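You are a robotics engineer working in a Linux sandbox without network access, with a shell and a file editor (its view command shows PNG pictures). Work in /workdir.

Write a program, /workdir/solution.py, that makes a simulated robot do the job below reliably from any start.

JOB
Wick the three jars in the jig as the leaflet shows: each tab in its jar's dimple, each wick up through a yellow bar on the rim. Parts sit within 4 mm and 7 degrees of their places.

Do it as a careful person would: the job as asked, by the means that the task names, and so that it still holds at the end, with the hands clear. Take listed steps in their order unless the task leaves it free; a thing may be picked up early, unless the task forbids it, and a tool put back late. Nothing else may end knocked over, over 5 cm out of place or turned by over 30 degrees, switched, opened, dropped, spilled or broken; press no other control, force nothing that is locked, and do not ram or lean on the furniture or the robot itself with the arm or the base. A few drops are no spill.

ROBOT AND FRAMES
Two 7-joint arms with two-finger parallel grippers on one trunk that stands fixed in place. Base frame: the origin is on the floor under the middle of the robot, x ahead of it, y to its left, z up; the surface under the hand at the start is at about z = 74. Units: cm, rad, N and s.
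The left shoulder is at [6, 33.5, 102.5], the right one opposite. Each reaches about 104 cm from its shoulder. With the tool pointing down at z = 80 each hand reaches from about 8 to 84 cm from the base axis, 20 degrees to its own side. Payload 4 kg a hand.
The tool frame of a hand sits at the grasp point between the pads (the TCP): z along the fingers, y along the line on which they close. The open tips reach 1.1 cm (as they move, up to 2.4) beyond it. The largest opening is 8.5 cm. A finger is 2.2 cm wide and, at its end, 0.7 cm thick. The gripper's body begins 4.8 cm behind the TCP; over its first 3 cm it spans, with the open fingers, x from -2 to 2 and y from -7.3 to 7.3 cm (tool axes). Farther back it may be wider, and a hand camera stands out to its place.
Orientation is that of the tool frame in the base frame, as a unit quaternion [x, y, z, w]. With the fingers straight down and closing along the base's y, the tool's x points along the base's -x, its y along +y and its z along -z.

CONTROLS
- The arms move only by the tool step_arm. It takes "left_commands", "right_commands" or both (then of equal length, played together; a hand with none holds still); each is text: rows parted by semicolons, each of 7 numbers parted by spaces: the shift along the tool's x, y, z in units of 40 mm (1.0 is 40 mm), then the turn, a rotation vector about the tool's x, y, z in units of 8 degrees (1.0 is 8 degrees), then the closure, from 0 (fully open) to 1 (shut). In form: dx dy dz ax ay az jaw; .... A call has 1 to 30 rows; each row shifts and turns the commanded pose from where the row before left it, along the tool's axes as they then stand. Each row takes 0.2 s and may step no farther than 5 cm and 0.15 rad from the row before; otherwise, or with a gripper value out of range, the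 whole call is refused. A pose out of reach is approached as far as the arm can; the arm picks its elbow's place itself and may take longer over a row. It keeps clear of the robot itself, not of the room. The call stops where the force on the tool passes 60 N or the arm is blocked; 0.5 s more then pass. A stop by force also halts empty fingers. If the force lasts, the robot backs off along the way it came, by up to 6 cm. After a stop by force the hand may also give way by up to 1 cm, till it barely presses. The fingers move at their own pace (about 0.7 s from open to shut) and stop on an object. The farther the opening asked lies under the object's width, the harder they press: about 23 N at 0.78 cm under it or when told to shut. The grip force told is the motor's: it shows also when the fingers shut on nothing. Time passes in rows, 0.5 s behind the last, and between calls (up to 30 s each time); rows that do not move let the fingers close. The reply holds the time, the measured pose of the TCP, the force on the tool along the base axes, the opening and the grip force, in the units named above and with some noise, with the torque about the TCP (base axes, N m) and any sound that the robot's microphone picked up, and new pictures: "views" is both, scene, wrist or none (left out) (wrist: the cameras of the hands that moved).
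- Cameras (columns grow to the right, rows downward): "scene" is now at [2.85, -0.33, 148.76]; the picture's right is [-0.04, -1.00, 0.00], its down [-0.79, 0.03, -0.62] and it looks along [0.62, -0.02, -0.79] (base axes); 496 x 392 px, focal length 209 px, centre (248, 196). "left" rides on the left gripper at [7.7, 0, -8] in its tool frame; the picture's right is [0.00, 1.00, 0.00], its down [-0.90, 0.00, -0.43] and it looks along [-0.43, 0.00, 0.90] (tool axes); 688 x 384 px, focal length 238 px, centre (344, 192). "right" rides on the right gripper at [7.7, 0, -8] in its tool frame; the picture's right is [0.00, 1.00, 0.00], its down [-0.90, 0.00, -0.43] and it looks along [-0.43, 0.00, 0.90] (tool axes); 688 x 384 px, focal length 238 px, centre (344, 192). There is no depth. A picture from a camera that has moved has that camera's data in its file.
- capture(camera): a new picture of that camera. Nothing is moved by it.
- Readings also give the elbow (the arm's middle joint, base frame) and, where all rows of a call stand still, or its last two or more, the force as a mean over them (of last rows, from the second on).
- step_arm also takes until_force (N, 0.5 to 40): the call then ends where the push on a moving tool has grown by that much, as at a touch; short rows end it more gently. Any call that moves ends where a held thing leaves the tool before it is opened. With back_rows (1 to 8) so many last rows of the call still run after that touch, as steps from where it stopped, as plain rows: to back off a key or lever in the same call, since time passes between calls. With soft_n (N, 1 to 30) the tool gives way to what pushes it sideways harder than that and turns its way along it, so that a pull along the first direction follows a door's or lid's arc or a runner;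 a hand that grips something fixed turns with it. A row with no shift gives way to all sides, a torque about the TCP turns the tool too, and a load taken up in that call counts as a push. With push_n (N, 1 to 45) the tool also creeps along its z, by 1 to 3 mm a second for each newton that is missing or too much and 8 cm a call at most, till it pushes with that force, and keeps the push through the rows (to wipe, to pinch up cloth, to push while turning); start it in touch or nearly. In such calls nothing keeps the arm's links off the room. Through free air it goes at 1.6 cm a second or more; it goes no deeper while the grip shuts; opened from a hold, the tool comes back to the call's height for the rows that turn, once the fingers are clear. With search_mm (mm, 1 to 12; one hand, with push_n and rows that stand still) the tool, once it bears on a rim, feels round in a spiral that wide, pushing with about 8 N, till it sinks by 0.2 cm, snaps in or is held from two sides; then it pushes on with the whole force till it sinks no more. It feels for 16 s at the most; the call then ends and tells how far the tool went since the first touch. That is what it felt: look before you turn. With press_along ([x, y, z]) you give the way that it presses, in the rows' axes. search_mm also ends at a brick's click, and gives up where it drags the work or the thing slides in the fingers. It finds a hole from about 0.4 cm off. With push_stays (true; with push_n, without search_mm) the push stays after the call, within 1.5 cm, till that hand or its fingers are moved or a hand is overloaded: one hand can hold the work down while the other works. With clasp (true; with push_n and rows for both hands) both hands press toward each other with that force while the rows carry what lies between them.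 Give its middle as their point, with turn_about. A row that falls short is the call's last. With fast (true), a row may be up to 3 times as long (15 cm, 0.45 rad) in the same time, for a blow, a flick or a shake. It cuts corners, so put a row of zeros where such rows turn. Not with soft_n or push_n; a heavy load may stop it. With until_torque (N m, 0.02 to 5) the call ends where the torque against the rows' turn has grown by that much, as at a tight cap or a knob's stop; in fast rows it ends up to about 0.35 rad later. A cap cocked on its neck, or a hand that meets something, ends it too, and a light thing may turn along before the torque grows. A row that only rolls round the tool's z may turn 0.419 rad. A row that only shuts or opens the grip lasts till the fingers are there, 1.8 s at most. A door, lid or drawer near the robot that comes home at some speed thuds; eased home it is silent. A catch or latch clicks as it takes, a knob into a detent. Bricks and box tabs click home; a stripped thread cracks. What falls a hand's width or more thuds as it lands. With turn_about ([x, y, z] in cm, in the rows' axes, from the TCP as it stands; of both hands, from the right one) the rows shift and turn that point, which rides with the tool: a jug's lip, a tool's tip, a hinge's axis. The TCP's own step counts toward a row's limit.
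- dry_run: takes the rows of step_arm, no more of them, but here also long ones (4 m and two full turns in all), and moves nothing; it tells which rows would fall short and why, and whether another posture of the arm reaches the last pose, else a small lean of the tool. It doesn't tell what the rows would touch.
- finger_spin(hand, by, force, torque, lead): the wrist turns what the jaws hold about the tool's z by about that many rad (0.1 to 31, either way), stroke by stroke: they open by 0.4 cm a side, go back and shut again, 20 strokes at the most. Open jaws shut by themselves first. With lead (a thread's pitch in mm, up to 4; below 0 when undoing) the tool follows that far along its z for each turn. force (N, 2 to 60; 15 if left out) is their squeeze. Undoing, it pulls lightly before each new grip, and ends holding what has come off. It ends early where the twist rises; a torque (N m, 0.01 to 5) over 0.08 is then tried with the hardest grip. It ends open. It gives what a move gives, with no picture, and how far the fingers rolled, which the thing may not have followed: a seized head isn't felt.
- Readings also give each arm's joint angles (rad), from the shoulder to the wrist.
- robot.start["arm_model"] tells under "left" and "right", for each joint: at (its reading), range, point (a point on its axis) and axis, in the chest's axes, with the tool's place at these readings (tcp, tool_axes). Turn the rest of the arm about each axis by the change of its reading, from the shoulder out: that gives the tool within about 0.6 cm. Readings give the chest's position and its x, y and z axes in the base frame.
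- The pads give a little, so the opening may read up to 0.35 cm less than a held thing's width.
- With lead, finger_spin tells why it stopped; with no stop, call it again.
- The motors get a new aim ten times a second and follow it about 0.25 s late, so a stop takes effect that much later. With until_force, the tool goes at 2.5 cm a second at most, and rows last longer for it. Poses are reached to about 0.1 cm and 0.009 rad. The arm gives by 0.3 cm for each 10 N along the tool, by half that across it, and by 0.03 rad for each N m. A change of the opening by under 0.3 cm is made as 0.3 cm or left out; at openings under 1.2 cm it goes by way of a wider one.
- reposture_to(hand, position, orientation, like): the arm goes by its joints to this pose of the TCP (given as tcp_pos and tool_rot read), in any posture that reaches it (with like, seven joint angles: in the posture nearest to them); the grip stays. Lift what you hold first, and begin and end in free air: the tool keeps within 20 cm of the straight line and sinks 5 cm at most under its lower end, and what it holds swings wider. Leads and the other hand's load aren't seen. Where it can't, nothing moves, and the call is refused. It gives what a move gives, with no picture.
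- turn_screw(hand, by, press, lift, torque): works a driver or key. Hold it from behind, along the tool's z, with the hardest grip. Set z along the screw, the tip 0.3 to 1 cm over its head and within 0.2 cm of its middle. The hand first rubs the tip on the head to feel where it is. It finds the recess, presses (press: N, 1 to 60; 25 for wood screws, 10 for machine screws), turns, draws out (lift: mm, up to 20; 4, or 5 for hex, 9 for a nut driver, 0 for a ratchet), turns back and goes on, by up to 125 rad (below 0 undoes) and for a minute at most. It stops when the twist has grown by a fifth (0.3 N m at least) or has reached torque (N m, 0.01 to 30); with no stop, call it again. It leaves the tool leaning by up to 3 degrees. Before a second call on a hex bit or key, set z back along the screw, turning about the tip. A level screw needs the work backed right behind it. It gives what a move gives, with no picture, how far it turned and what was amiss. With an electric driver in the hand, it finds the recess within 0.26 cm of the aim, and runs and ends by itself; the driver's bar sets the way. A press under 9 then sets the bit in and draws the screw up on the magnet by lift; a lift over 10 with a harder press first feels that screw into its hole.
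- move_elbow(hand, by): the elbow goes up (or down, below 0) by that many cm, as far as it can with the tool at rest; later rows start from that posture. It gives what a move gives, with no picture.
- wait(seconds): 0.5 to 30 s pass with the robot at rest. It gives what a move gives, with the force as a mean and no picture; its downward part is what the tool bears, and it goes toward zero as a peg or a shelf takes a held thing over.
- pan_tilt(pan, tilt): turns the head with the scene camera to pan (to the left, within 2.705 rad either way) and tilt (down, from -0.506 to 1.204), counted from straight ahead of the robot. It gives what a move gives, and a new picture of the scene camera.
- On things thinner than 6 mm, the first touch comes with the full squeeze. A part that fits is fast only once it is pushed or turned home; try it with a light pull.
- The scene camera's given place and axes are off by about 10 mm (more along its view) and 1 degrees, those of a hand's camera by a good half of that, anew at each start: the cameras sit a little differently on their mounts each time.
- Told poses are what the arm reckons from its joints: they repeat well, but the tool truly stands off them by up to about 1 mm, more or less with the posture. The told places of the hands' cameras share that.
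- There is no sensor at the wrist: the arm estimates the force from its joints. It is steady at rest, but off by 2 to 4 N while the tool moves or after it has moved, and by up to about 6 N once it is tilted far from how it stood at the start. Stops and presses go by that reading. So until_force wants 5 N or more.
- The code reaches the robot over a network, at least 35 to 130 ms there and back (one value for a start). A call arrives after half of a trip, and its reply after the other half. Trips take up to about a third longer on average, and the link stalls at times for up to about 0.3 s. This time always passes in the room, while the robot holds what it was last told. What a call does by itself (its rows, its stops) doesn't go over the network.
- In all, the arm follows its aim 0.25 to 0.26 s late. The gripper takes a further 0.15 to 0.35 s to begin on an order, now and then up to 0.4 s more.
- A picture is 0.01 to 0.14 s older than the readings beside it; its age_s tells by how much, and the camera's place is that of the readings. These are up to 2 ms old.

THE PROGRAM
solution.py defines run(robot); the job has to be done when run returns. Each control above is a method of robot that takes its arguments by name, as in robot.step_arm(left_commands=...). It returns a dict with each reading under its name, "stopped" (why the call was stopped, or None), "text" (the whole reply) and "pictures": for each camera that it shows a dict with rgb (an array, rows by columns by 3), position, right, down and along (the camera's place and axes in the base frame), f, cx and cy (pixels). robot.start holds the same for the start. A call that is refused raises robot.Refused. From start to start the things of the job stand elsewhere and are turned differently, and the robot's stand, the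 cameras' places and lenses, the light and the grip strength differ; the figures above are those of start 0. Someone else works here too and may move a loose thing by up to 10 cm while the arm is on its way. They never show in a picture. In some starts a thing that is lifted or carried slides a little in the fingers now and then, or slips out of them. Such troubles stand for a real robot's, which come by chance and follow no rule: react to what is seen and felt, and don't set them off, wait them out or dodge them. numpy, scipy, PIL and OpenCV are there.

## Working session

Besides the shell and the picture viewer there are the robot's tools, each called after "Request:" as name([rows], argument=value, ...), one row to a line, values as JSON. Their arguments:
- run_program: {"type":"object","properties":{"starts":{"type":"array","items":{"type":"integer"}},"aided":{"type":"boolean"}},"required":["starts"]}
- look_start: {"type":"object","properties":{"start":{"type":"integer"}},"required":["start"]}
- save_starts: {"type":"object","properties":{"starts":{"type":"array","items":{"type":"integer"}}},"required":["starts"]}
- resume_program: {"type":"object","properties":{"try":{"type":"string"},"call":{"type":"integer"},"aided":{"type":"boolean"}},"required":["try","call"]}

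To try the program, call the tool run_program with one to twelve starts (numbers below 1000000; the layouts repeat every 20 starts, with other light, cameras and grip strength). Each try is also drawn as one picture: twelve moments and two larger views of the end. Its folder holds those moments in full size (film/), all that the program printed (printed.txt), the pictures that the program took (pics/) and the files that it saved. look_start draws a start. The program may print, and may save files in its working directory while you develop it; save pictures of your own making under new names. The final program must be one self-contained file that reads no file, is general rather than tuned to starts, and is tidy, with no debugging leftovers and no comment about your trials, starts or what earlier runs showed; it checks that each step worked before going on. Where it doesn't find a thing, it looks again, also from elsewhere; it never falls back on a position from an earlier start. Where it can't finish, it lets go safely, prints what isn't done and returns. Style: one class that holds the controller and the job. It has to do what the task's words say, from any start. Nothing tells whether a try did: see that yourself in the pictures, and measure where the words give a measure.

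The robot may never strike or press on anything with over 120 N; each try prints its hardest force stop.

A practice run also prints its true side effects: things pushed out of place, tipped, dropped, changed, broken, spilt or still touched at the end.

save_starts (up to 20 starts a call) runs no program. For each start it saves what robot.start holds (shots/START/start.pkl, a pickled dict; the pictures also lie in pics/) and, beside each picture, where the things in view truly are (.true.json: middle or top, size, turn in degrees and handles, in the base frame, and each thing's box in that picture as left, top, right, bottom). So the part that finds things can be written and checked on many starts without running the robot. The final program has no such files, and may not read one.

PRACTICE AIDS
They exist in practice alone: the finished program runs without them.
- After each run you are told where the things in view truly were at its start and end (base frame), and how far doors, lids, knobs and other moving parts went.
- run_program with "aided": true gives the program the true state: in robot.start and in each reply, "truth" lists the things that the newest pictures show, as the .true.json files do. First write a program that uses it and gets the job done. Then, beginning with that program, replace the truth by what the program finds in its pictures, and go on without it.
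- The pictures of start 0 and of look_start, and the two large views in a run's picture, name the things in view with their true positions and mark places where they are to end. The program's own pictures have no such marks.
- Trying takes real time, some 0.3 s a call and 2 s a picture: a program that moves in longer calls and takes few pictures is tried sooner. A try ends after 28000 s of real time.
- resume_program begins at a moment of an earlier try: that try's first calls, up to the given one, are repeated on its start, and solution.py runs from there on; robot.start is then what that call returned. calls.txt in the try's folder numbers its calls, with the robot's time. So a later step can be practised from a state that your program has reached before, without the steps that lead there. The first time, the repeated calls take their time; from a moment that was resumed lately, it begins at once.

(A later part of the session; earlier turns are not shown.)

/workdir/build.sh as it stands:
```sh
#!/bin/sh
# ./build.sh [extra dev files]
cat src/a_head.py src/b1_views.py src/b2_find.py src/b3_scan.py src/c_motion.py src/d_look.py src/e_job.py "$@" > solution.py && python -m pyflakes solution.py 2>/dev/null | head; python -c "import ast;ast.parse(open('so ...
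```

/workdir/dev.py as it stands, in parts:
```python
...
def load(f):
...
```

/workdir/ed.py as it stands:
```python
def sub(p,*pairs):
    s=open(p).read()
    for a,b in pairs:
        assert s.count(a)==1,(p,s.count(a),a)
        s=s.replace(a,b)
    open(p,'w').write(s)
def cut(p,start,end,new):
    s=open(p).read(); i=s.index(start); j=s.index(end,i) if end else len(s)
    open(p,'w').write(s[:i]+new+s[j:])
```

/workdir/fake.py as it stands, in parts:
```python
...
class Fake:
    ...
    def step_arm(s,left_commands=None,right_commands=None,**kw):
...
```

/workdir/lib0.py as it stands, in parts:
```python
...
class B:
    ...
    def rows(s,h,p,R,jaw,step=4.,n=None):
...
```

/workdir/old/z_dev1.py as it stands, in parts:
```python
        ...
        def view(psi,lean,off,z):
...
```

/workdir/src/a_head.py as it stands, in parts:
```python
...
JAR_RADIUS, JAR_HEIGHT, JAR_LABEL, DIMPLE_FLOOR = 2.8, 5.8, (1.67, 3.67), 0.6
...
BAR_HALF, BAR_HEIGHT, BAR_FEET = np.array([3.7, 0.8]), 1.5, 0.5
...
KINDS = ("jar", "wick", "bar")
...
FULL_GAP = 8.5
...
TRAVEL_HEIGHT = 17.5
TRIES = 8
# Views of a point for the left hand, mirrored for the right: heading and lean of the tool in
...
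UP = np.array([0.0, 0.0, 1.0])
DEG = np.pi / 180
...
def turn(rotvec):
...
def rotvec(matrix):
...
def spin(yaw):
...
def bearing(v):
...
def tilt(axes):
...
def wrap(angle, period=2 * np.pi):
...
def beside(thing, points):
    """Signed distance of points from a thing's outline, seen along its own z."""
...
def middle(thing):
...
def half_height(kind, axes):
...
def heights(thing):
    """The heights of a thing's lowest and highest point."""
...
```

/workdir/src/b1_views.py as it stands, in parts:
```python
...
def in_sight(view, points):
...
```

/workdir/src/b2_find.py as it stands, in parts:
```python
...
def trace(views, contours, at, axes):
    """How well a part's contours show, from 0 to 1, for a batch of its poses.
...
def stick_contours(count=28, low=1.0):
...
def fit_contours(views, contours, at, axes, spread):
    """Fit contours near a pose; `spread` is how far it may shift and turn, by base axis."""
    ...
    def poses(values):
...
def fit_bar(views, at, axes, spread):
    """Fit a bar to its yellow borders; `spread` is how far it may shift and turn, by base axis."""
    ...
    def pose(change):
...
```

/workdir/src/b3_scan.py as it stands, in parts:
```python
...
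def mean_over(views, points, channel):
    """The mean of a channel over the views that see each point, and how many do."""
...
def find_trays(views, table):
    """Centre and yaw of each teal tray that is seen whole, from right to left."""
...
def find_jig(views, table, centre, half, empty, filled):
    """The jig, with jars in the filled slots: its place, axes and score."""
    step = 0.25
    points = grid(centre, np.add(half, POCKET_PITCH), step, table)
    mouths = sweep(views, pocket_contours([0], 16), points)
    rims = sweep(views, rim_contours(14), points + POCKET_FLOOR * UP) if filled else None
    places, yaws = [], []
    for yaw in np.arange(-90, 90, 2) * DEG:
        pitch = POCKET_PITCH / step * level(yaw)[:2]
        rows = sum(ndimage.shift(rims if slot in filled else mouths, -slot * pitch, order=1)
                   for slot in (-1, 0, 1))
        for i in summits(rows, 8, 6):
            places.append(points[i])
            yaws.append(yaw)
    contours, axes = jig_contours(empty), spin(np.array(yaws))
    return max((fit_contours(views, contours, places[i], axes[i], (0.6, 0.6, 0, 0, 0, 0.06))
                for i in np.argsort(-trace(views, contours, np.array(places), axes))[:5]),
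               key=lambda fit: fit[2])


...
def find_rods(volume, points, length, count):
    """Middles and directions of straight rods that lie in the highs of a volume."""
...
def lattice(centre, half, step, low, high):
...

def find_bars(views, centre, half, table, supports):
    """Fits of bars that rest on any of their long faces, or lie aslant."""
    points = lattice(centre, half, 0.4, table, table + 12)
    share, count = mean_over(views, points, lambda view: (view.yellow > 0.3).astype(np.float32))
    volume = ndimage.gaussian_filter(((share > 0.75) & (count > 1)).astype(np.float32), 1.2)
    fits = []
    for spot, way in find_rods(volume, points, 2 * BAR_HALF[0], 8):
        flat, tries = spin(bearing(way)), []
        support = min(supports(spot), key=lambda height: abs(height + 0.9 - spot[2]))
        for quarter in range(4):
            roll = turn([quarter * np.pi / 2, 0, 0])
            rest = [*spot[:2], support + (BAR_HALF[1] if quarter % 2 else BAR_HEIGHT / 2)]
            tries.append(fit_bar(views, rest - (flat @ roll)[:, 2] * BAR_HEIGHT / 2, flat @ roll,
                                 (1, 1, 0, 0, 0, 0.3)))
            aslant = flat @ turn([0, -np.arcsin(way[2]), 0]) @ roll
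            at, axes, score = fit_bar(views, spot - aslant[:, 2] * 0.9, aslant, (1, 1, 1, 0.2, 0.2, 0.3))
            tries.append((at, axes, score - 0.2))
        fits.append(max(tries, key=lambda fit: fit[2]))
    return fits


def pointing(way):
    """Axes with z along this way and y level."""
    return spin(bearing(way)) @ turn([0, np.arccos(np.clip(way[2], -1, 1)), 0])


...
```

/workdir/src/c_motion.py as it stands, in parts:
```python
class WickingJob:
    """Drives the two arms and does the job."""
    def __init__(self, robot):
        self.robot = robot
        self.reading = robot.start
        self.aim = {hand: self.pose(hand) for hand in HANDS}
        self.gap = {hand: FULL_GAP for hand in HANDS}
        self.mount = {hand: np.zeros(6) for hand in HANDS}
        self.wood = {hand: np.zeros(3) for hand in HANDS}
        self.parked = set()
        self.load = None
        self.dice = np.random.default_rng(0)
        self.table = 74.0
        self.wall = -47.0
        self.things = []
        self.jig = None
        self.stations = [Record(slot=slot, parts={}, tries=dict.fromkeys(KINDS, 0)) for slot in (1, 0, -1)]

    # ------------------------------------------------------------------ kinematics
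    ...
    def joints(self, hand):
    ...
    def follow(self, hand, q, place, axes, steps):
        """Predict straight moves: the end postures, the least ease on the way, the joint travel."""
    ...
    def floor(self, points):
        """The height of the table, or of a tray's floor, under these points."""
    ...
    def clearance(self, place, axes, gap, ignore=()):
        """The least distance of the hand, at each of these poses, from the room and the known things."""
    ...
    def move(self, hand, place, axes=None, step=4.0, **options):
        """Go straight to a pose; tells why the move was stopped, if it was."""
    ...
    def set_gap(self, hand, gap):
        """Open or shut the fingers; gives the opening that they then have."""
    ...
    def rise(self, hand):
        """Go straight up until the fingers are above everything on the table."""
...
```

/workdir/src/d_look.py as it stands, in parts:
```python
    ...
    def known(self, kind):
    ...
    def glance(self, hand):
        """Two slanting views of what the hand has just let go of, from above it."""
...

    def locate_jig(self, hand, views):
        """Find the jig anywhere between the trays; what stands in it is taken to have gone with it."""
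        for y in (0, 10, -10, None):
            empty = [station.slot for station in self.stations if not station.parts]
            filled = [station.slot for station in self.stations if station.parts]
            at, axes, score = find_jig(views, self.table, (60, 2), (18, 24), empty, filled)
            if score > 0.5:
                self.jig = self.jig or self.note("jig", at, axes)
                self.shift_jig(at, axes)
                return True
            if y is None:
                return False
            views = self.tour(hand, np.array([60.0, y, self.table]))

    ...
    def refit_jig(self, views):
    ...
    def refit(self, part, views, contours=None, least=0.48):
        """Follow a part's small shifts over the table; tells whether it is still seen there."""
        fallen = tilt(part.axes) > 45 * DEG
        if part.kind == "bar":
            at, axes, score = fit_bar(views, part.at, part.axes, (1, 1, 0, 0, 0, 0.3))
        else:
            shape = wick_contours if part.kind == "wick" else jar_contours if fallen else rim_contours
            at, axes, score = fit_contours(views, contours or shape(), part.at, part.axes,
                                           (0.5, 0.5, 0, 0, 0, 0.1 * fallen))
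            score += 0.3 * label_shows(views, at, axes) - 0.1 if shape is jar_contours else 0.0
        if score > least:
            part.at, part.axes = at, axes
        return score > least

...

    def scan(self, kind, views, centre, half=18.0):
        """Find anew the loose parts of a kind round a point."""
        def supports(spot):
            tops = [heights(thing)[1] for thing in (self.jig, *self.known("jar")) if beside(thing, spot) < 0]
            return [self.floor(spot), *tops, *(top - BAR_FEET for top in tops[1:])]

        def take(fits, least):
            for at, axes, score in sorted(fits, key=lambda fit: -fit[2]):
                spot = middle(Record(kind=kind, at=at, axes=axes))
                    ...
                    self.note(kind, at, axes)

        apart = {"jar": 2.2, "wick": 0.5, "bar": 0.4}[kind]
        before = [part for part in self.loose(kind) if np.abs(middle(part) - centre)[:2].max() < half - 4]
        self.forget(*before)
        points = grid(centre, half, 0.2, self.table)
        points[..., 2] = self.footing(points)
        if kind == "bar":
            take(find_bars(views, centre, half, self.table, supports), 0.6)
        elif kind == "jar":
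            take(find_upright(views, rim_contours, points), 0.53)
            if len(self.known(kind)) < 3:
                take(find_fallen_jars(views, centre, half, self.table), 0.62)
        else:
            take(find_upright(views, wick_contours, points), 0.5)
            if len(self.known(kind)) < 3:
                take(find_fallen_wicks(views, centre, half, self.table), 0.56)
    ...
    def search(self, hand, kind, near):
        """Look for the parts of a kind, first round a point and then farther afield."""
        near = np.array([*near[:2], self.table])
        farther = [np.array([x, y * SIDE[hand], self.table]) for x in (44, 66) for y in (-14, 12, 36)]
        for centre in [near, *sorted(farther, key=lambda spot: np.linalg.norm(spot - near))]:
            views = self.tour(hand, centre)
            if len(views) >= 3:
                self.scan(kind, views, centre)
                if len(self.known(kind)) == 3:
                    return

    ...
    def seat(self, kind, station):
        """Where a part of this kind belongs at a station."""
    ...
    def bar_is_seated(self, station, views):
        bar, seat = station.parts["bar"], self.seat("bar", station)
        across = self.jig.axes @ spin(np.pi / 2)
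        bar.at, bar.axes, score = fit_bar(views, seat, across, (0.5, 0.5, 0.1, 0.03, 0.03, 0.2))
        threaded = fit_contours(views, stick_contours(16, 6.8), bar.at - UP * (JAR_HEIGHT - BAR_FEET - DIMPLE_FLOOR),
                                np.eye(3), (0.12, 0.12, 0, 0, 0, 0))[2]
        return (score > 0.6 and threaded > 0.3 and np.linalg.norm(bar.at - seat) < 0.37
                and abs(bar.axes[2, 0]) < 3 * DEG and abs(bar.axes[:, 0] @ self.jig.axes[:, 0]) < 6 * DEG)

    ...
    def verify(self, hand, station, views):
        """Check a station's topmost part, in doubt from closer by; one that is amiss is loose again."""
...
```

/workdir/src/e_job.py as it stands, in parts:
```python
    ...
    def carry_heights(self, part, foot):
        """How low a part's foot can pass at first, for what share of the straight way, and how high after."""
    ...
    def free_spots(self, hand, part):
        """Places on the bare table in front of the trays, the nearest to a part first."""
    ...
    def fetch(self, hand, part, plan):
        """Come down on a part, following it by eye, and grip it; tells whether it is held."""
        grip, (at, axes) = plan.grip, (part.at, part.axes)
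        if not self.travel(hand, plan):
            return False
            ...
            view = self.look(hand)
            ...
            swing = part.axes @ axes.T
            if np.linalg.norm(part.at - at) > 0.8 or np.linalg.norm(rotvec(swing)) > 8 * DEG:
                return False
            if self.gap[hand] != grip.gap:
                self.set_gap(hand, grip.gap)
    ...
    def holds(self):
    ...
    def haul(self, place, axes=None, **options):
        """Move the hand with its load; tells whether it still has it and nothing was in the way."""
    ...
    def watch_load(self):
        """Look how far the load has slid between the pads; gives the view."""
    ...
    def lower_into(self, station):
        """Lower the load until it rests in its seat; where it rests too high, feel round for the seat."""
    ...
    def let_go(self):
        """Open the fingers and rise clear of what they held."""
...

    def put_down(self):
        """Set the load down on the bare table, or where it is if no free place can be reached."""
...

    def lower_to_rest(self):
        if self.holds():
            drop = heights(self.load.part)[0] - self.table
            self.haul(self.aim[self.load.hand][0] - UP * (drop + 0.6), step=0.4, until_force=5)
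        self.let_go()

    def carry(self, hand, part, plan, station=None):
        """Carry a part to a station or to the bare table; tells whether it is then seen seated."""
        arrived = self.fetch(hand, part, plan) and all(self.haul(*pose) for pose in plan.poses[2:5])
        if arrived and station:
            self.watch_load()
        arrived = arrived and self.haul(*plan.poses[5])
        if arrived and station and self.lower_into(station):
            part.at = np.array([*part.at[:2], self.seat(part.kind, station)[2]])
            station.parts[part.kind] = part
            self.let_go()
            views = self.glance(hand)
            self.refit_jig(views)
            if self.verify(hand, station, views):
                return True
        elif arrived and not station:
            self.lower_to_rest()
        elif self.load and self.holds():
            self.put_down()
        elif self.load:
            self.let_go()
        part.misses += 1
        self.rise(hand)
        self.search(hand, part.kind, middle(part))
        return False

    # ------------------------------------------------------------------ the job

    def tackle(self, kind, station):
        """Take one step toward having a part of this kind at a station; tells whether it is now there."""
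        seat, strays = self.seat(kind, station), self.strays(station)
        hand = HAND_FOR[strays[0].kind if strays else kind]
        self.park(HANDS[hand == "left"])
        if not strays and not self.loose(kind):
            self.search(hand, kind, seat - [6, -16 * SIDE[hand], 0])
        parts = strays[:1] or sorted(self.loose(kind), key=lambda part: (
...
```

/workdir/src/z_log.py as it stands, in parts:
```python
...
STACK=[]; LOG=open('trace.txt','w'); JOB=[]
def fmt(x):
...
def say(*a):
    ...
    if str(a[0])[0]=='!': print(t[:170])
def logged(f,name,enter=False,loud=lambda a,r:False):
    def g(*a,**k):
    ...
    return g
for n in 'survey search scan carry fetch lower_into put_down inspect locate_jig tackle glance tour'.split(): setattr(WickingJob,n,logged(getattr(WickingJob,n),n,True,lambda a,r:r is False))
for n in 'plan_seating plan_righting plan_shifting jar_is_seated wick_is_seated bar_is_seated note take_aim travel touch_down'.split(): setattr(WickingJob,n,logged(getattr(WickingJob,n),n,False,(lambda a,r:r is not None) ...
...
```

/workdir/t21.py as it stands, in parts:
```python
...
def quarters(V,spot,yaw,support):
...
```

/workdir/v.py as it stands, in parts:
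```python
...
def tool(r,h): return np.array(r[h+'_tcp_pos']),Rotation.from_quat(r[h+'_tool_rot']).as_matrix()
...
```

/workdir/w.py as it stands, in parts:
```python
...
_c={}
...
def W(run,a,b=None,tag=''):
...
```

```bash
cd /workdir; python - <<'E'
import pickle,glob,numpy as np
for f in sorted(glob.glob('runs/01[01]_*/log2.pkl')):
    log=pickle.load(open(f,'rb'))[0]
    print(f[5:16],sorted({(r['right_finger_gap'],round(r['right_grasp_force'])) for r in log if r['right_finger_gap']<1})[::3],'bar',np.median([r['right_grasp_force'] for r in log if 7<r['right_finger_gap']<7.6] or [0]))
E
cat > solution.py <<'E'
def run(robot):
    s=robot.start
    import numpy as np
    from scipy.spatial.transform import Rotation as R
    A=R.from_quat(s['right_tool_rot']).as_matrix(); d=A.T@[0,0,.3]/4
    for i in range(8):
        r=robot.step_arm(right_commands=(f'{d[0]} {d[1]} {d[2]}' if i>1 else '0 0 0')+' 0 0 0 1',views='wrist'); print(r['right_finger_gap'],r['right_grasp_force'],r['stopped'],r['right_tcp_pos'],r['right_ft_force'],[(t['centre'],t['tilt']) for t in r.get('truth',[]) if 'wick' in t['name'] and t['centre'][1]<-35])
E
```

```text
010_start13 [(0.27, 36)] bar 41.05
010_start17 [(0.27, 30)] bar 28.55
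010_start7/ [(0.28, 29)] bar 35.25
010_start8/ [(0.29, 30)] bar 35.4
011_start10 [(0.27, 29)] bar 35.3
011_start12 [(0.27, 20)] bar 25.5
011_start14 [(0.27, 38)] bar 43.25
011_start15 [(0.29, 28)] bar 23.85
011_start16 [(0.29, 21)] bar 26.15
011_start18 [(0.28, 28)] bar 24.85
011_start19 [(0.28, 32)] bar 29.9
011_start5/ [(0.27, 34)] bar 39.05
011_start6/ [(0.29, 21)] bar 27.299999999999997
011_start8/ [(0.29, 29)] bar 35.25
```

Request:
resume_program(try="011_start14", call=185, aided=true)

```text
start 14: the program ran to its end; ended at 328 s after 8 calls; force stops 0; side effects: jar wick is still touched; picture: runs/013_start14/film.png
truly, at the start (base frame, cm): jar jig middle [54.0, -1.1, 75.3], turned 25.0 degrees; candle jar middle [57.3, 26.6, 77.3], turned -175.0 degrees; tabbed wick middle [68.3, -25.0, 78.7], turned -90.0 degrees; centring bar middle [59.8, -27.5, 75.1], turned -161.0 degrees; candle jar middle [60.2, 35.9, 77.3], turned -81.0 degrees; tabbed wick middle [68.3, -32.0, 78.7], turned -90.0 degrees; centring bar middle [45.8, -29.9, 74.7], turned 73.0 degrees; candle jar middle [70.3, 29.3, 77.3], turned -95.0 degrees; tabbed wick middle [68.3, -39.0, 78.7], turned -90.0 degrees; centring bar middle [58.8, -38.5, 75.1], turned 7.0 degrees; wick tray middle [62.8, -32.0, 74.6], turned -90.0 degrees; jar tray middle [65.4, 30.3, 74.6], turned -95.0 degrees; wicking leaflet middle [90.0, -7.4, 87.3], turned -98.0 degrees
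truly, at the end (base frame, cm): jar jig middle [54.0, -1.1, 75.3], turned 25.0 degrees; candle jar middle [46.3, -4.6, 78.1], turned 149.0 degrees; centring bar middle [59.8, -27.5, 75.1], turned -161.0 degrees; candle jar middle [61.7, 2.4, 78.1], turned -117.0 degrees; centring bar middle [45.8, -29.9, 74.7], turned 73.0 degrees; candle jar middle [54.0, -1.0, 78.1], turned -131.0 degrees; tabbed wick middle [68.4, -39.0, 80.5], turned -90.0 degrees; centring bar middle [58.8, -38.5, 75.1], turned 7.0 degrees; wick tray middle [62.8, -32.0, 74.6], turned -90.0 degrees; braid reel middle [96.8, -51.0, 78.5], turned 90.0 degrees; wicking leaflet middle [90.0, -7.4, 87.3], turned -98.0 degrees; jar tray middle [65.4, 30.3, 74.6], turned -95.0 degrees
0.27 37.7 None [67.34, -38.35, 83.19] [0.9, -0.6, -0.7] [([68.3, -38.9, 78.7], 0)]
0.27 38.3 None [67.34, -38.35, 83.19] [0.9, -0.6, -0.7] [([68.3, -38.9, 78.7], 0)]
0.27 37.8 None [67.34, -38.37, 83.55] [1.2, -1.0, -1.4] [([68.4, -38.9, 79.1], 0)]
0.27 38.2 None [67.33, -38.35, 83.83] [1.7, -0.5, -0.7] [([68.3, -38.9, 79.4], 0)]
0.27 37.8 None [67.4, -38.36, 84.12] [1.4, -0.8, -1.4] [([68.4, -38.9, 79.7], 0)]
0.27 38.2 None [67.39, -38.36, 84.42] [0.6, -1.0, -1.2] [([68.4, -38.9, 80.0], 0)]
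0.27 37.8 None [67.37, -38.38, 84.66] [0.9, -1.1, -1.0] [([68.4, -39.0, 80.2], 0)]
0.27 38.1 None [67.35, -38.35, 85.0] [1.3, -1.0, -1.6] [([68.4, -39.0, 80.5], 0)]
```

```bash
cd /workdir && python - <<'E'
from ed import *
sub('src/a_head.py',('TRIES = 8','TRIES = 12'))
cut('src/b3_scan.py','def find_bars(','def pointing(','''def best_of(fits):
    return max(fits, key=lambda fit: fit[2])


def resting_bars(views, spot, yaw, support):
    """Fits of a bar that rests on each of its long faces in turn."""
    for quarter in range(4):
        axes = spin(yaw) @ turn([quarter * np.pi / 2, 0, 0])
        rest = np.array([*spot[:2], support + half_height("bar", axes)])
        yield fit_bar(views, rest - axes[:, 2] * BAR_HEIGHT / 2, axes, (1, 1, 0, 0, 0, 0.3))


def find_bars(views, centre, half, table, support):
    """Fits of bars that rest on any of their long faces, or lie aslant."""
    points = lattice(centre, half, 0.4, table, table + 12)
    share, count = mean_over(views, points, lambda view: (view.yellow > 0.3).astype(np.float32))
    volume = ndimage.gaussian_filter(((share > 0.75) & (count > 1)).astype(np.float32), 1.2)
    fits = []
    for spot, way in find_rods(volume, points, 2 * BAR_HALF[0], 8):
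        tries = list(resting_bars(views, spot, bearing(way), support(spot)))
        for quarter in range(4):
            axes = spin(bearing(way)) @ turn([0, -np.arcsin(way[2]), 0]) @ turn([quarter * np.pi / 2, 0, 0])
            at, axes, score = fit_bar(views, spot - axes[:, 2] * 0.9, axes, (1, 1, 1, 0.2, 0.2, 0.3))
            tries.append((at, axes, score - 0.2))
        fits.append(best_of(tries))
    return fits


''')
sub('src/b3_scan.py',('''    return max((fit_contours(views, contours, places[i], axes[i], (0.6, 0.6, 0, 0, 0, 0.06))
                for i in np.argsort(-trace(views, contours, np.array(places), axes))[:5]),
               key=lambda fit: fit[2])
''','''    return best_of(fit_contours(views, contours, places[i], axes[i], (0.6, 0.6, 0, 0, 0, 0.06))
                   for i in np.argsort(-trace(views, contours, np.array(places), axes))[:5])
'''))
sub('src/d_look.py',
('''        def supports(spot):
            tops = [heights(thing)[1] for thing in (self.jig, *self.known("jar")) if beside(thing, spot) < 0]
            return [self.floor(spot), *tops, *(top - BAR_FEET for top in tops[1:])]

''',''),
('find_bars(views, centre, half, self.table, supports)','find_bars(views, centre, half, self.table, self.support)'),
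('''    def scan(self, kind''','''    def support(self, spot):
        """The height of what a bar with its middle near this spot most likely rests on."""
        tops = [heights(thing)[1] for thing in (self.jig, *self.known("jar")) if beside(thing, spot) < 0]
        return min([self.floor(spot), *tops, *(top - BAR_FEET for top in tops[1:])],
                   key=lambda height: abs(height + 0.9 - spot[2]))

    def scan(self, kind'''),
('''            at, axes, score = fit_bar(views, part.at, part.axes, (1, 1, 0, 0, 0, 0.3))
''','''            fits = [fit_bar(views, part.at, part.axes, (1, 1, 0, 0, 0, 0.3))]
            if not self.load:
                rolled = resting_bars(views, middle(part), bearing(part.axes[:, 0]), self.support(middle(part)))
                fits += [(at, axes, score - 0.1) for at, axes, score in rolled]
            at, axes, score = best_of(fits)
'''),
('''            if len(views) >= 3:
                self.scan(kind, views, centre)
''','''            if len(views) >= 3:
                self.follow_trays(views, centre)
                self.scan(kind, views, centre)
'''),
('''    def locate_jig(self''','''    def follow_trays(self, views, centre):
        """Note where a tray near this point now stands, if it has been moved."""
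        for at, yaw in find_trays(views, self.table):
            tray = min(self.known("tray"), key=lambda tray: np.linalg.norm(tray.at - at))
            moved = np.linalg.norm(tray.at - at) + 10 * abs(wrap(yaw - bearing(tray.axes[:, 0]), np.pi))
            if 1.5 < moved < 25 and np.linalg.norm(at - centre) < 20:
                tray.at, tray.axes = at, spin(yaw)

    def locate_jig(self'''),
('''        threaded = fit_contours(views, stick_contours(16, 6.8), bar.at - UP * (JAR_HEIGHT - BAR_FEET - DIMPLE_FLOOR),
                                np.eye(3), (0.12, 0.12, 0, 0, 0, 0))[2]
        return (score > 0.6 and threaded > 0.3 and np.linalg.norm(bar.at - seat) < 0.37
''','''        under = bar.at + self.seat("wick", station) - seat
        tip = fit_contours(views, stick_contours(16, 6.8), under, np.eye(3), (0.12, 0.12, 0, 0, 0, 0))[2]
        station.threaded = station.threaded or tip > 0.35
        return (score > 0.6 and station.threaded and np.linalg.norm(bar.at - seat) < 0.37
'''))
sub('src/c_motion.py',('''        self.stations = [Record(slot=slot, parts={}, tries=dict.fromkeys(KINDS, 0)) for slot in (1, 0, -1)]
''','''        self.stations = [Record(slot=slot, parts={}, threaded=False, tries=dict.fromkeys(KINDS, 0))
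                         for slot in (1, 0, -1)]
'''))
sub('src/e_job.py',('''        """Come down on a part, following it by eye, and grip it; tells whether it is held."""
''','''        """Come down on a part, following it by eye, and grip it.

        Tells whether it is held; None if it is seen to lie otherwise than was planned for.
        """
'''),('''np.linalg.norm(rotvec(swing)) > 8 * DEG:
                return False
''','''np.linalg.norm(rotvec(swing)) > 8 * DEG:
                return None
'''))
cut('src/e_job.py','    def put_down(self):','    # ------------------------------------------------------------------ the job','''    def lower_to_rest(self):
        """Lower the load until it touches something; tells how far above the table that is."""
        part = self.load.part
        if self.holds():
            self.haul(self.aim[self.load.hand][0] - UP * (heights(part)[0] - self.table + 0.6),
                      step=0.4, until_force=5)
        return heights(part)[0] - self.table

    def put_down(self):
        """Set the load down at the nearest place that proves free, or else where it is."""
        hand, part = self.load.hand, self.load.part
        for spot in self.free_spots(hand, part):
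            place, axes = self.aim[hand]
            down = place + spot - [*middle(part)[:2], heights(part)[0]]
            above = down + UP * (self.carry_heights(part, spot)[2] - self.table)
            if (self.holds() and self.follow(hand, self.joints(hand)[None], above, axes, 12)[1][0] > 0
                    and self.clearance((down + 0.6 * UP)[None], axes[None], self.load.width, [part])[0] > 0
                    and self.haul([*place[:2], max(place[2], above[2])]) and self.haul(above)
                    and self.lower_to_rest() < 0.9):
                break
        else:
            self.lower_to_rest()
        self.let_go()

    def carry(self, hand, part, plan, station=None):
        """Carry a part to a station or to the bare table; tells whether it is then seen seated."""
        held = self.fetch(hand, part, plan)
        arrived = held and self.haul(*plan.poses[2], step=0.6) and all(self.haul(*pose) for pose in plan.poses[3:5])
        if arrived and station:
            self.watch_load()
        arrived = arrived and self.haul(*plan.poses[5])
        if arrived and station and self.lower_into(station):
            part.at = np.array([*part.at[:2], self.seat(part.kind, station)[2]])
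            station.parts[part.kind], station.threaded = part, False
            self.let_go()
            views = self.glance(hand)
            self.refit_jig(views)
            if self.verify(hand, station, views):
                return True
        elif arrived and not station and self.lower_to_rest() < 0.9:
            self.let_go()
        elif self.load:
            self.put_down()
        part.misses += 1
        self.rise(hand)
        if held is not None or part.misses > 2:
            self.search(hand, part.kind, middle(part))
        return False

''')
E
cat > t25.py <<'E'
from t21 import *
from w import _c
R=[]
for run in [os.path.basename(p) for p in sorted(glob.glob('runs/01[01]_*'))]:
    for v in W(run,0,999,'fetch'):
        if v.hand!='right': continue
        for t in v.truth:
            c=np.array(t['centre'])
            if 'bar' in t['name'] and c[2]<75.3 and np.linalg.norm((c-v.tool[0])[:2])<1.8 and in_sight(v,c+np.array([[0,0,-.7],[0,0,.7]])).all():
                s=np.array([f[2] for f in quarters([v],c,t['yaw']*DEG,74.4 if c[2]>74.95 else 74.)]); side=t['tilt']>45
                g=max(s[1],s[3]) if side else s[0]; R.append((side,v.tool[0][2]-c[2],g,g-np.delete(s,list(s).index(g)).max()))
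    _c.clear()
R=np.array(R)
for side in(0,1):
    for lo,hi in((10,99),(2.5,10),(-5,2.5)):
        B=R[(R[:,0]==side)&(R[:,1]>lo)&(R[:,1]<=hi)]; print(side,lo,len(B),'score',np.percentile(B[:,2],[0,10,50]).round(2),'margin',np.percentile(B[:,3],[0,10,50]).round(2))
E
python t25.py
```

```text
0 10 42 score [0.94 0.96 0.97] margin [-0.02 -0.01  0.01]
0 2.5 46 score [0.87 0.92 0.98] margin [0.08 0.09 0.15]
0 -5 38 score [0.83 0.9  0.96] margin [0.05 0.08 0.2 ]
1 10 5 score [0.87 0.9  0.97] margin [-0.02 -0.    0.06]
1 2.5 5 score [0.63 0.71 0.84] margin [0.   0.01 0.01]
1 -5 5 score [0.76 0.79 0.86] margin [0.   0.01 0.04]
```

```bash
cd /workdir && cat > src/z_drop.py <<'E'

# ---- development only: open the fingers in mid-carry to exercise the recoveries
S=Record(left=None,rng=None,count=dict.fromkeys(KINDS,0),due=None,tilt=0)
TILTS=[0]
_carry=WickingJob.carry
def carry(s,hand,part,plan,station=None):
    if S.rng is None:
        S.rng=np.random.default_rng(int(s.robot.start['pictures']['scene']['rgb'].sum())); S.due={k:S.rng.integers(3) for k in KINDS}
    if station:
        if S.count[part.kind]==S.due[part.kind]:
            P=np.array([p for p,_ in plan.poses[1:6]]); S.left=np.linalg.norm(np.diff(P,axis=0),axis=1).sum()*S.rng.uniform(.3,1.0); S.tilt=S.rng.choice(TILTS)
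        S.count[part.kind]+=1
    try: return _carry(s,hand,part,plan,station)
    finally: S.left=None
WickingJob.carry=carry
_send=WickingJob.send
def send(s,hand,rows,**k):
    if S.left is None or not s.load: return _send(s,hand,rows,**k)
    d=np.cumsum([np.linalg.norm(a) for a,_ in rows])
    if d[-1]<S.left: S.left-=d[-1]; return _send(s,hand,rows,**k)
    i=max(0,int(np.argmax(d>=S.left))-1); S.left=None; rows=rows[:i+3]; n=0
    if S.tilt:
        n=int(abs(S.tilt)/7.5); rows=rows[:i+1]+[(np.zeros(3),np.array([0,np.sign(S.tilt)*7.5*DEG,0]))]*n+[(np.zeros(3),np.zeros(3))]*4; i+=n+1
    J=[float(np.clip(1-g/FULL_GAP,0,1)) for g in(s.gap[hand],s.load.width+1.1)]
    s.reading=s.robot.step_arm(**{hand+'_commands':'; '.join(' '.join(f'{v:.5f}' for v in(*a/4,*b/(8*DEG),J[n>=i])) for n,(a,b) in enumerate(rows))})
    say('!DROP',s.load.part.kind,fmt(s.pose(hand)[0]),S.tilt); s.aim[hand]=s.pose(hand); s.robot.wait(seconds=1); s.move(hand,s.aim[hand][0]+3*UP); s.set_gap(hand,s.gap[hand])
    return 'dropped'
WickingJob.send=send
E
python - <<'E'
from ed import *
sub('src/z_log.py',("'note take_aim" if False else "for n in 'survey search","""_note=WickingJob.note
def note(s,kind,at,axes):
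    r=_note(s,kind,at,axes)
    if 'search' in STACK and kind in KINDS:
        T=[t for l in s.robot.log[-5:] for t in l.get('truth') or [] if t['name'].endswith(kind)]; t=min(T,key=lambda t:np.linalg.norm(t['centre']-middle(r)),default=None)
        if t and (t['tilt']>5 or tilt(axes)>.1 or np.linalg.norm(t['centre']-middle(r))>.5): say('!SEEN',kind,fmt(middle(r)),f't{tilt(axes)/DEG:.0f} true',t['centre'],t['tilt'])
    return r
WickingJob.note=note
for n in 'survey search"""),
("loud=lambda a,r:False","loud=lambda a,r:False"),
("True,lambda a,r:r is False))","True,lambda a,r,n=n:r is False and n not in('carry','tackle')))"))
E
./build.sh src/z_log.py src/z_drop.py
```

```text
1684 solution.py
```

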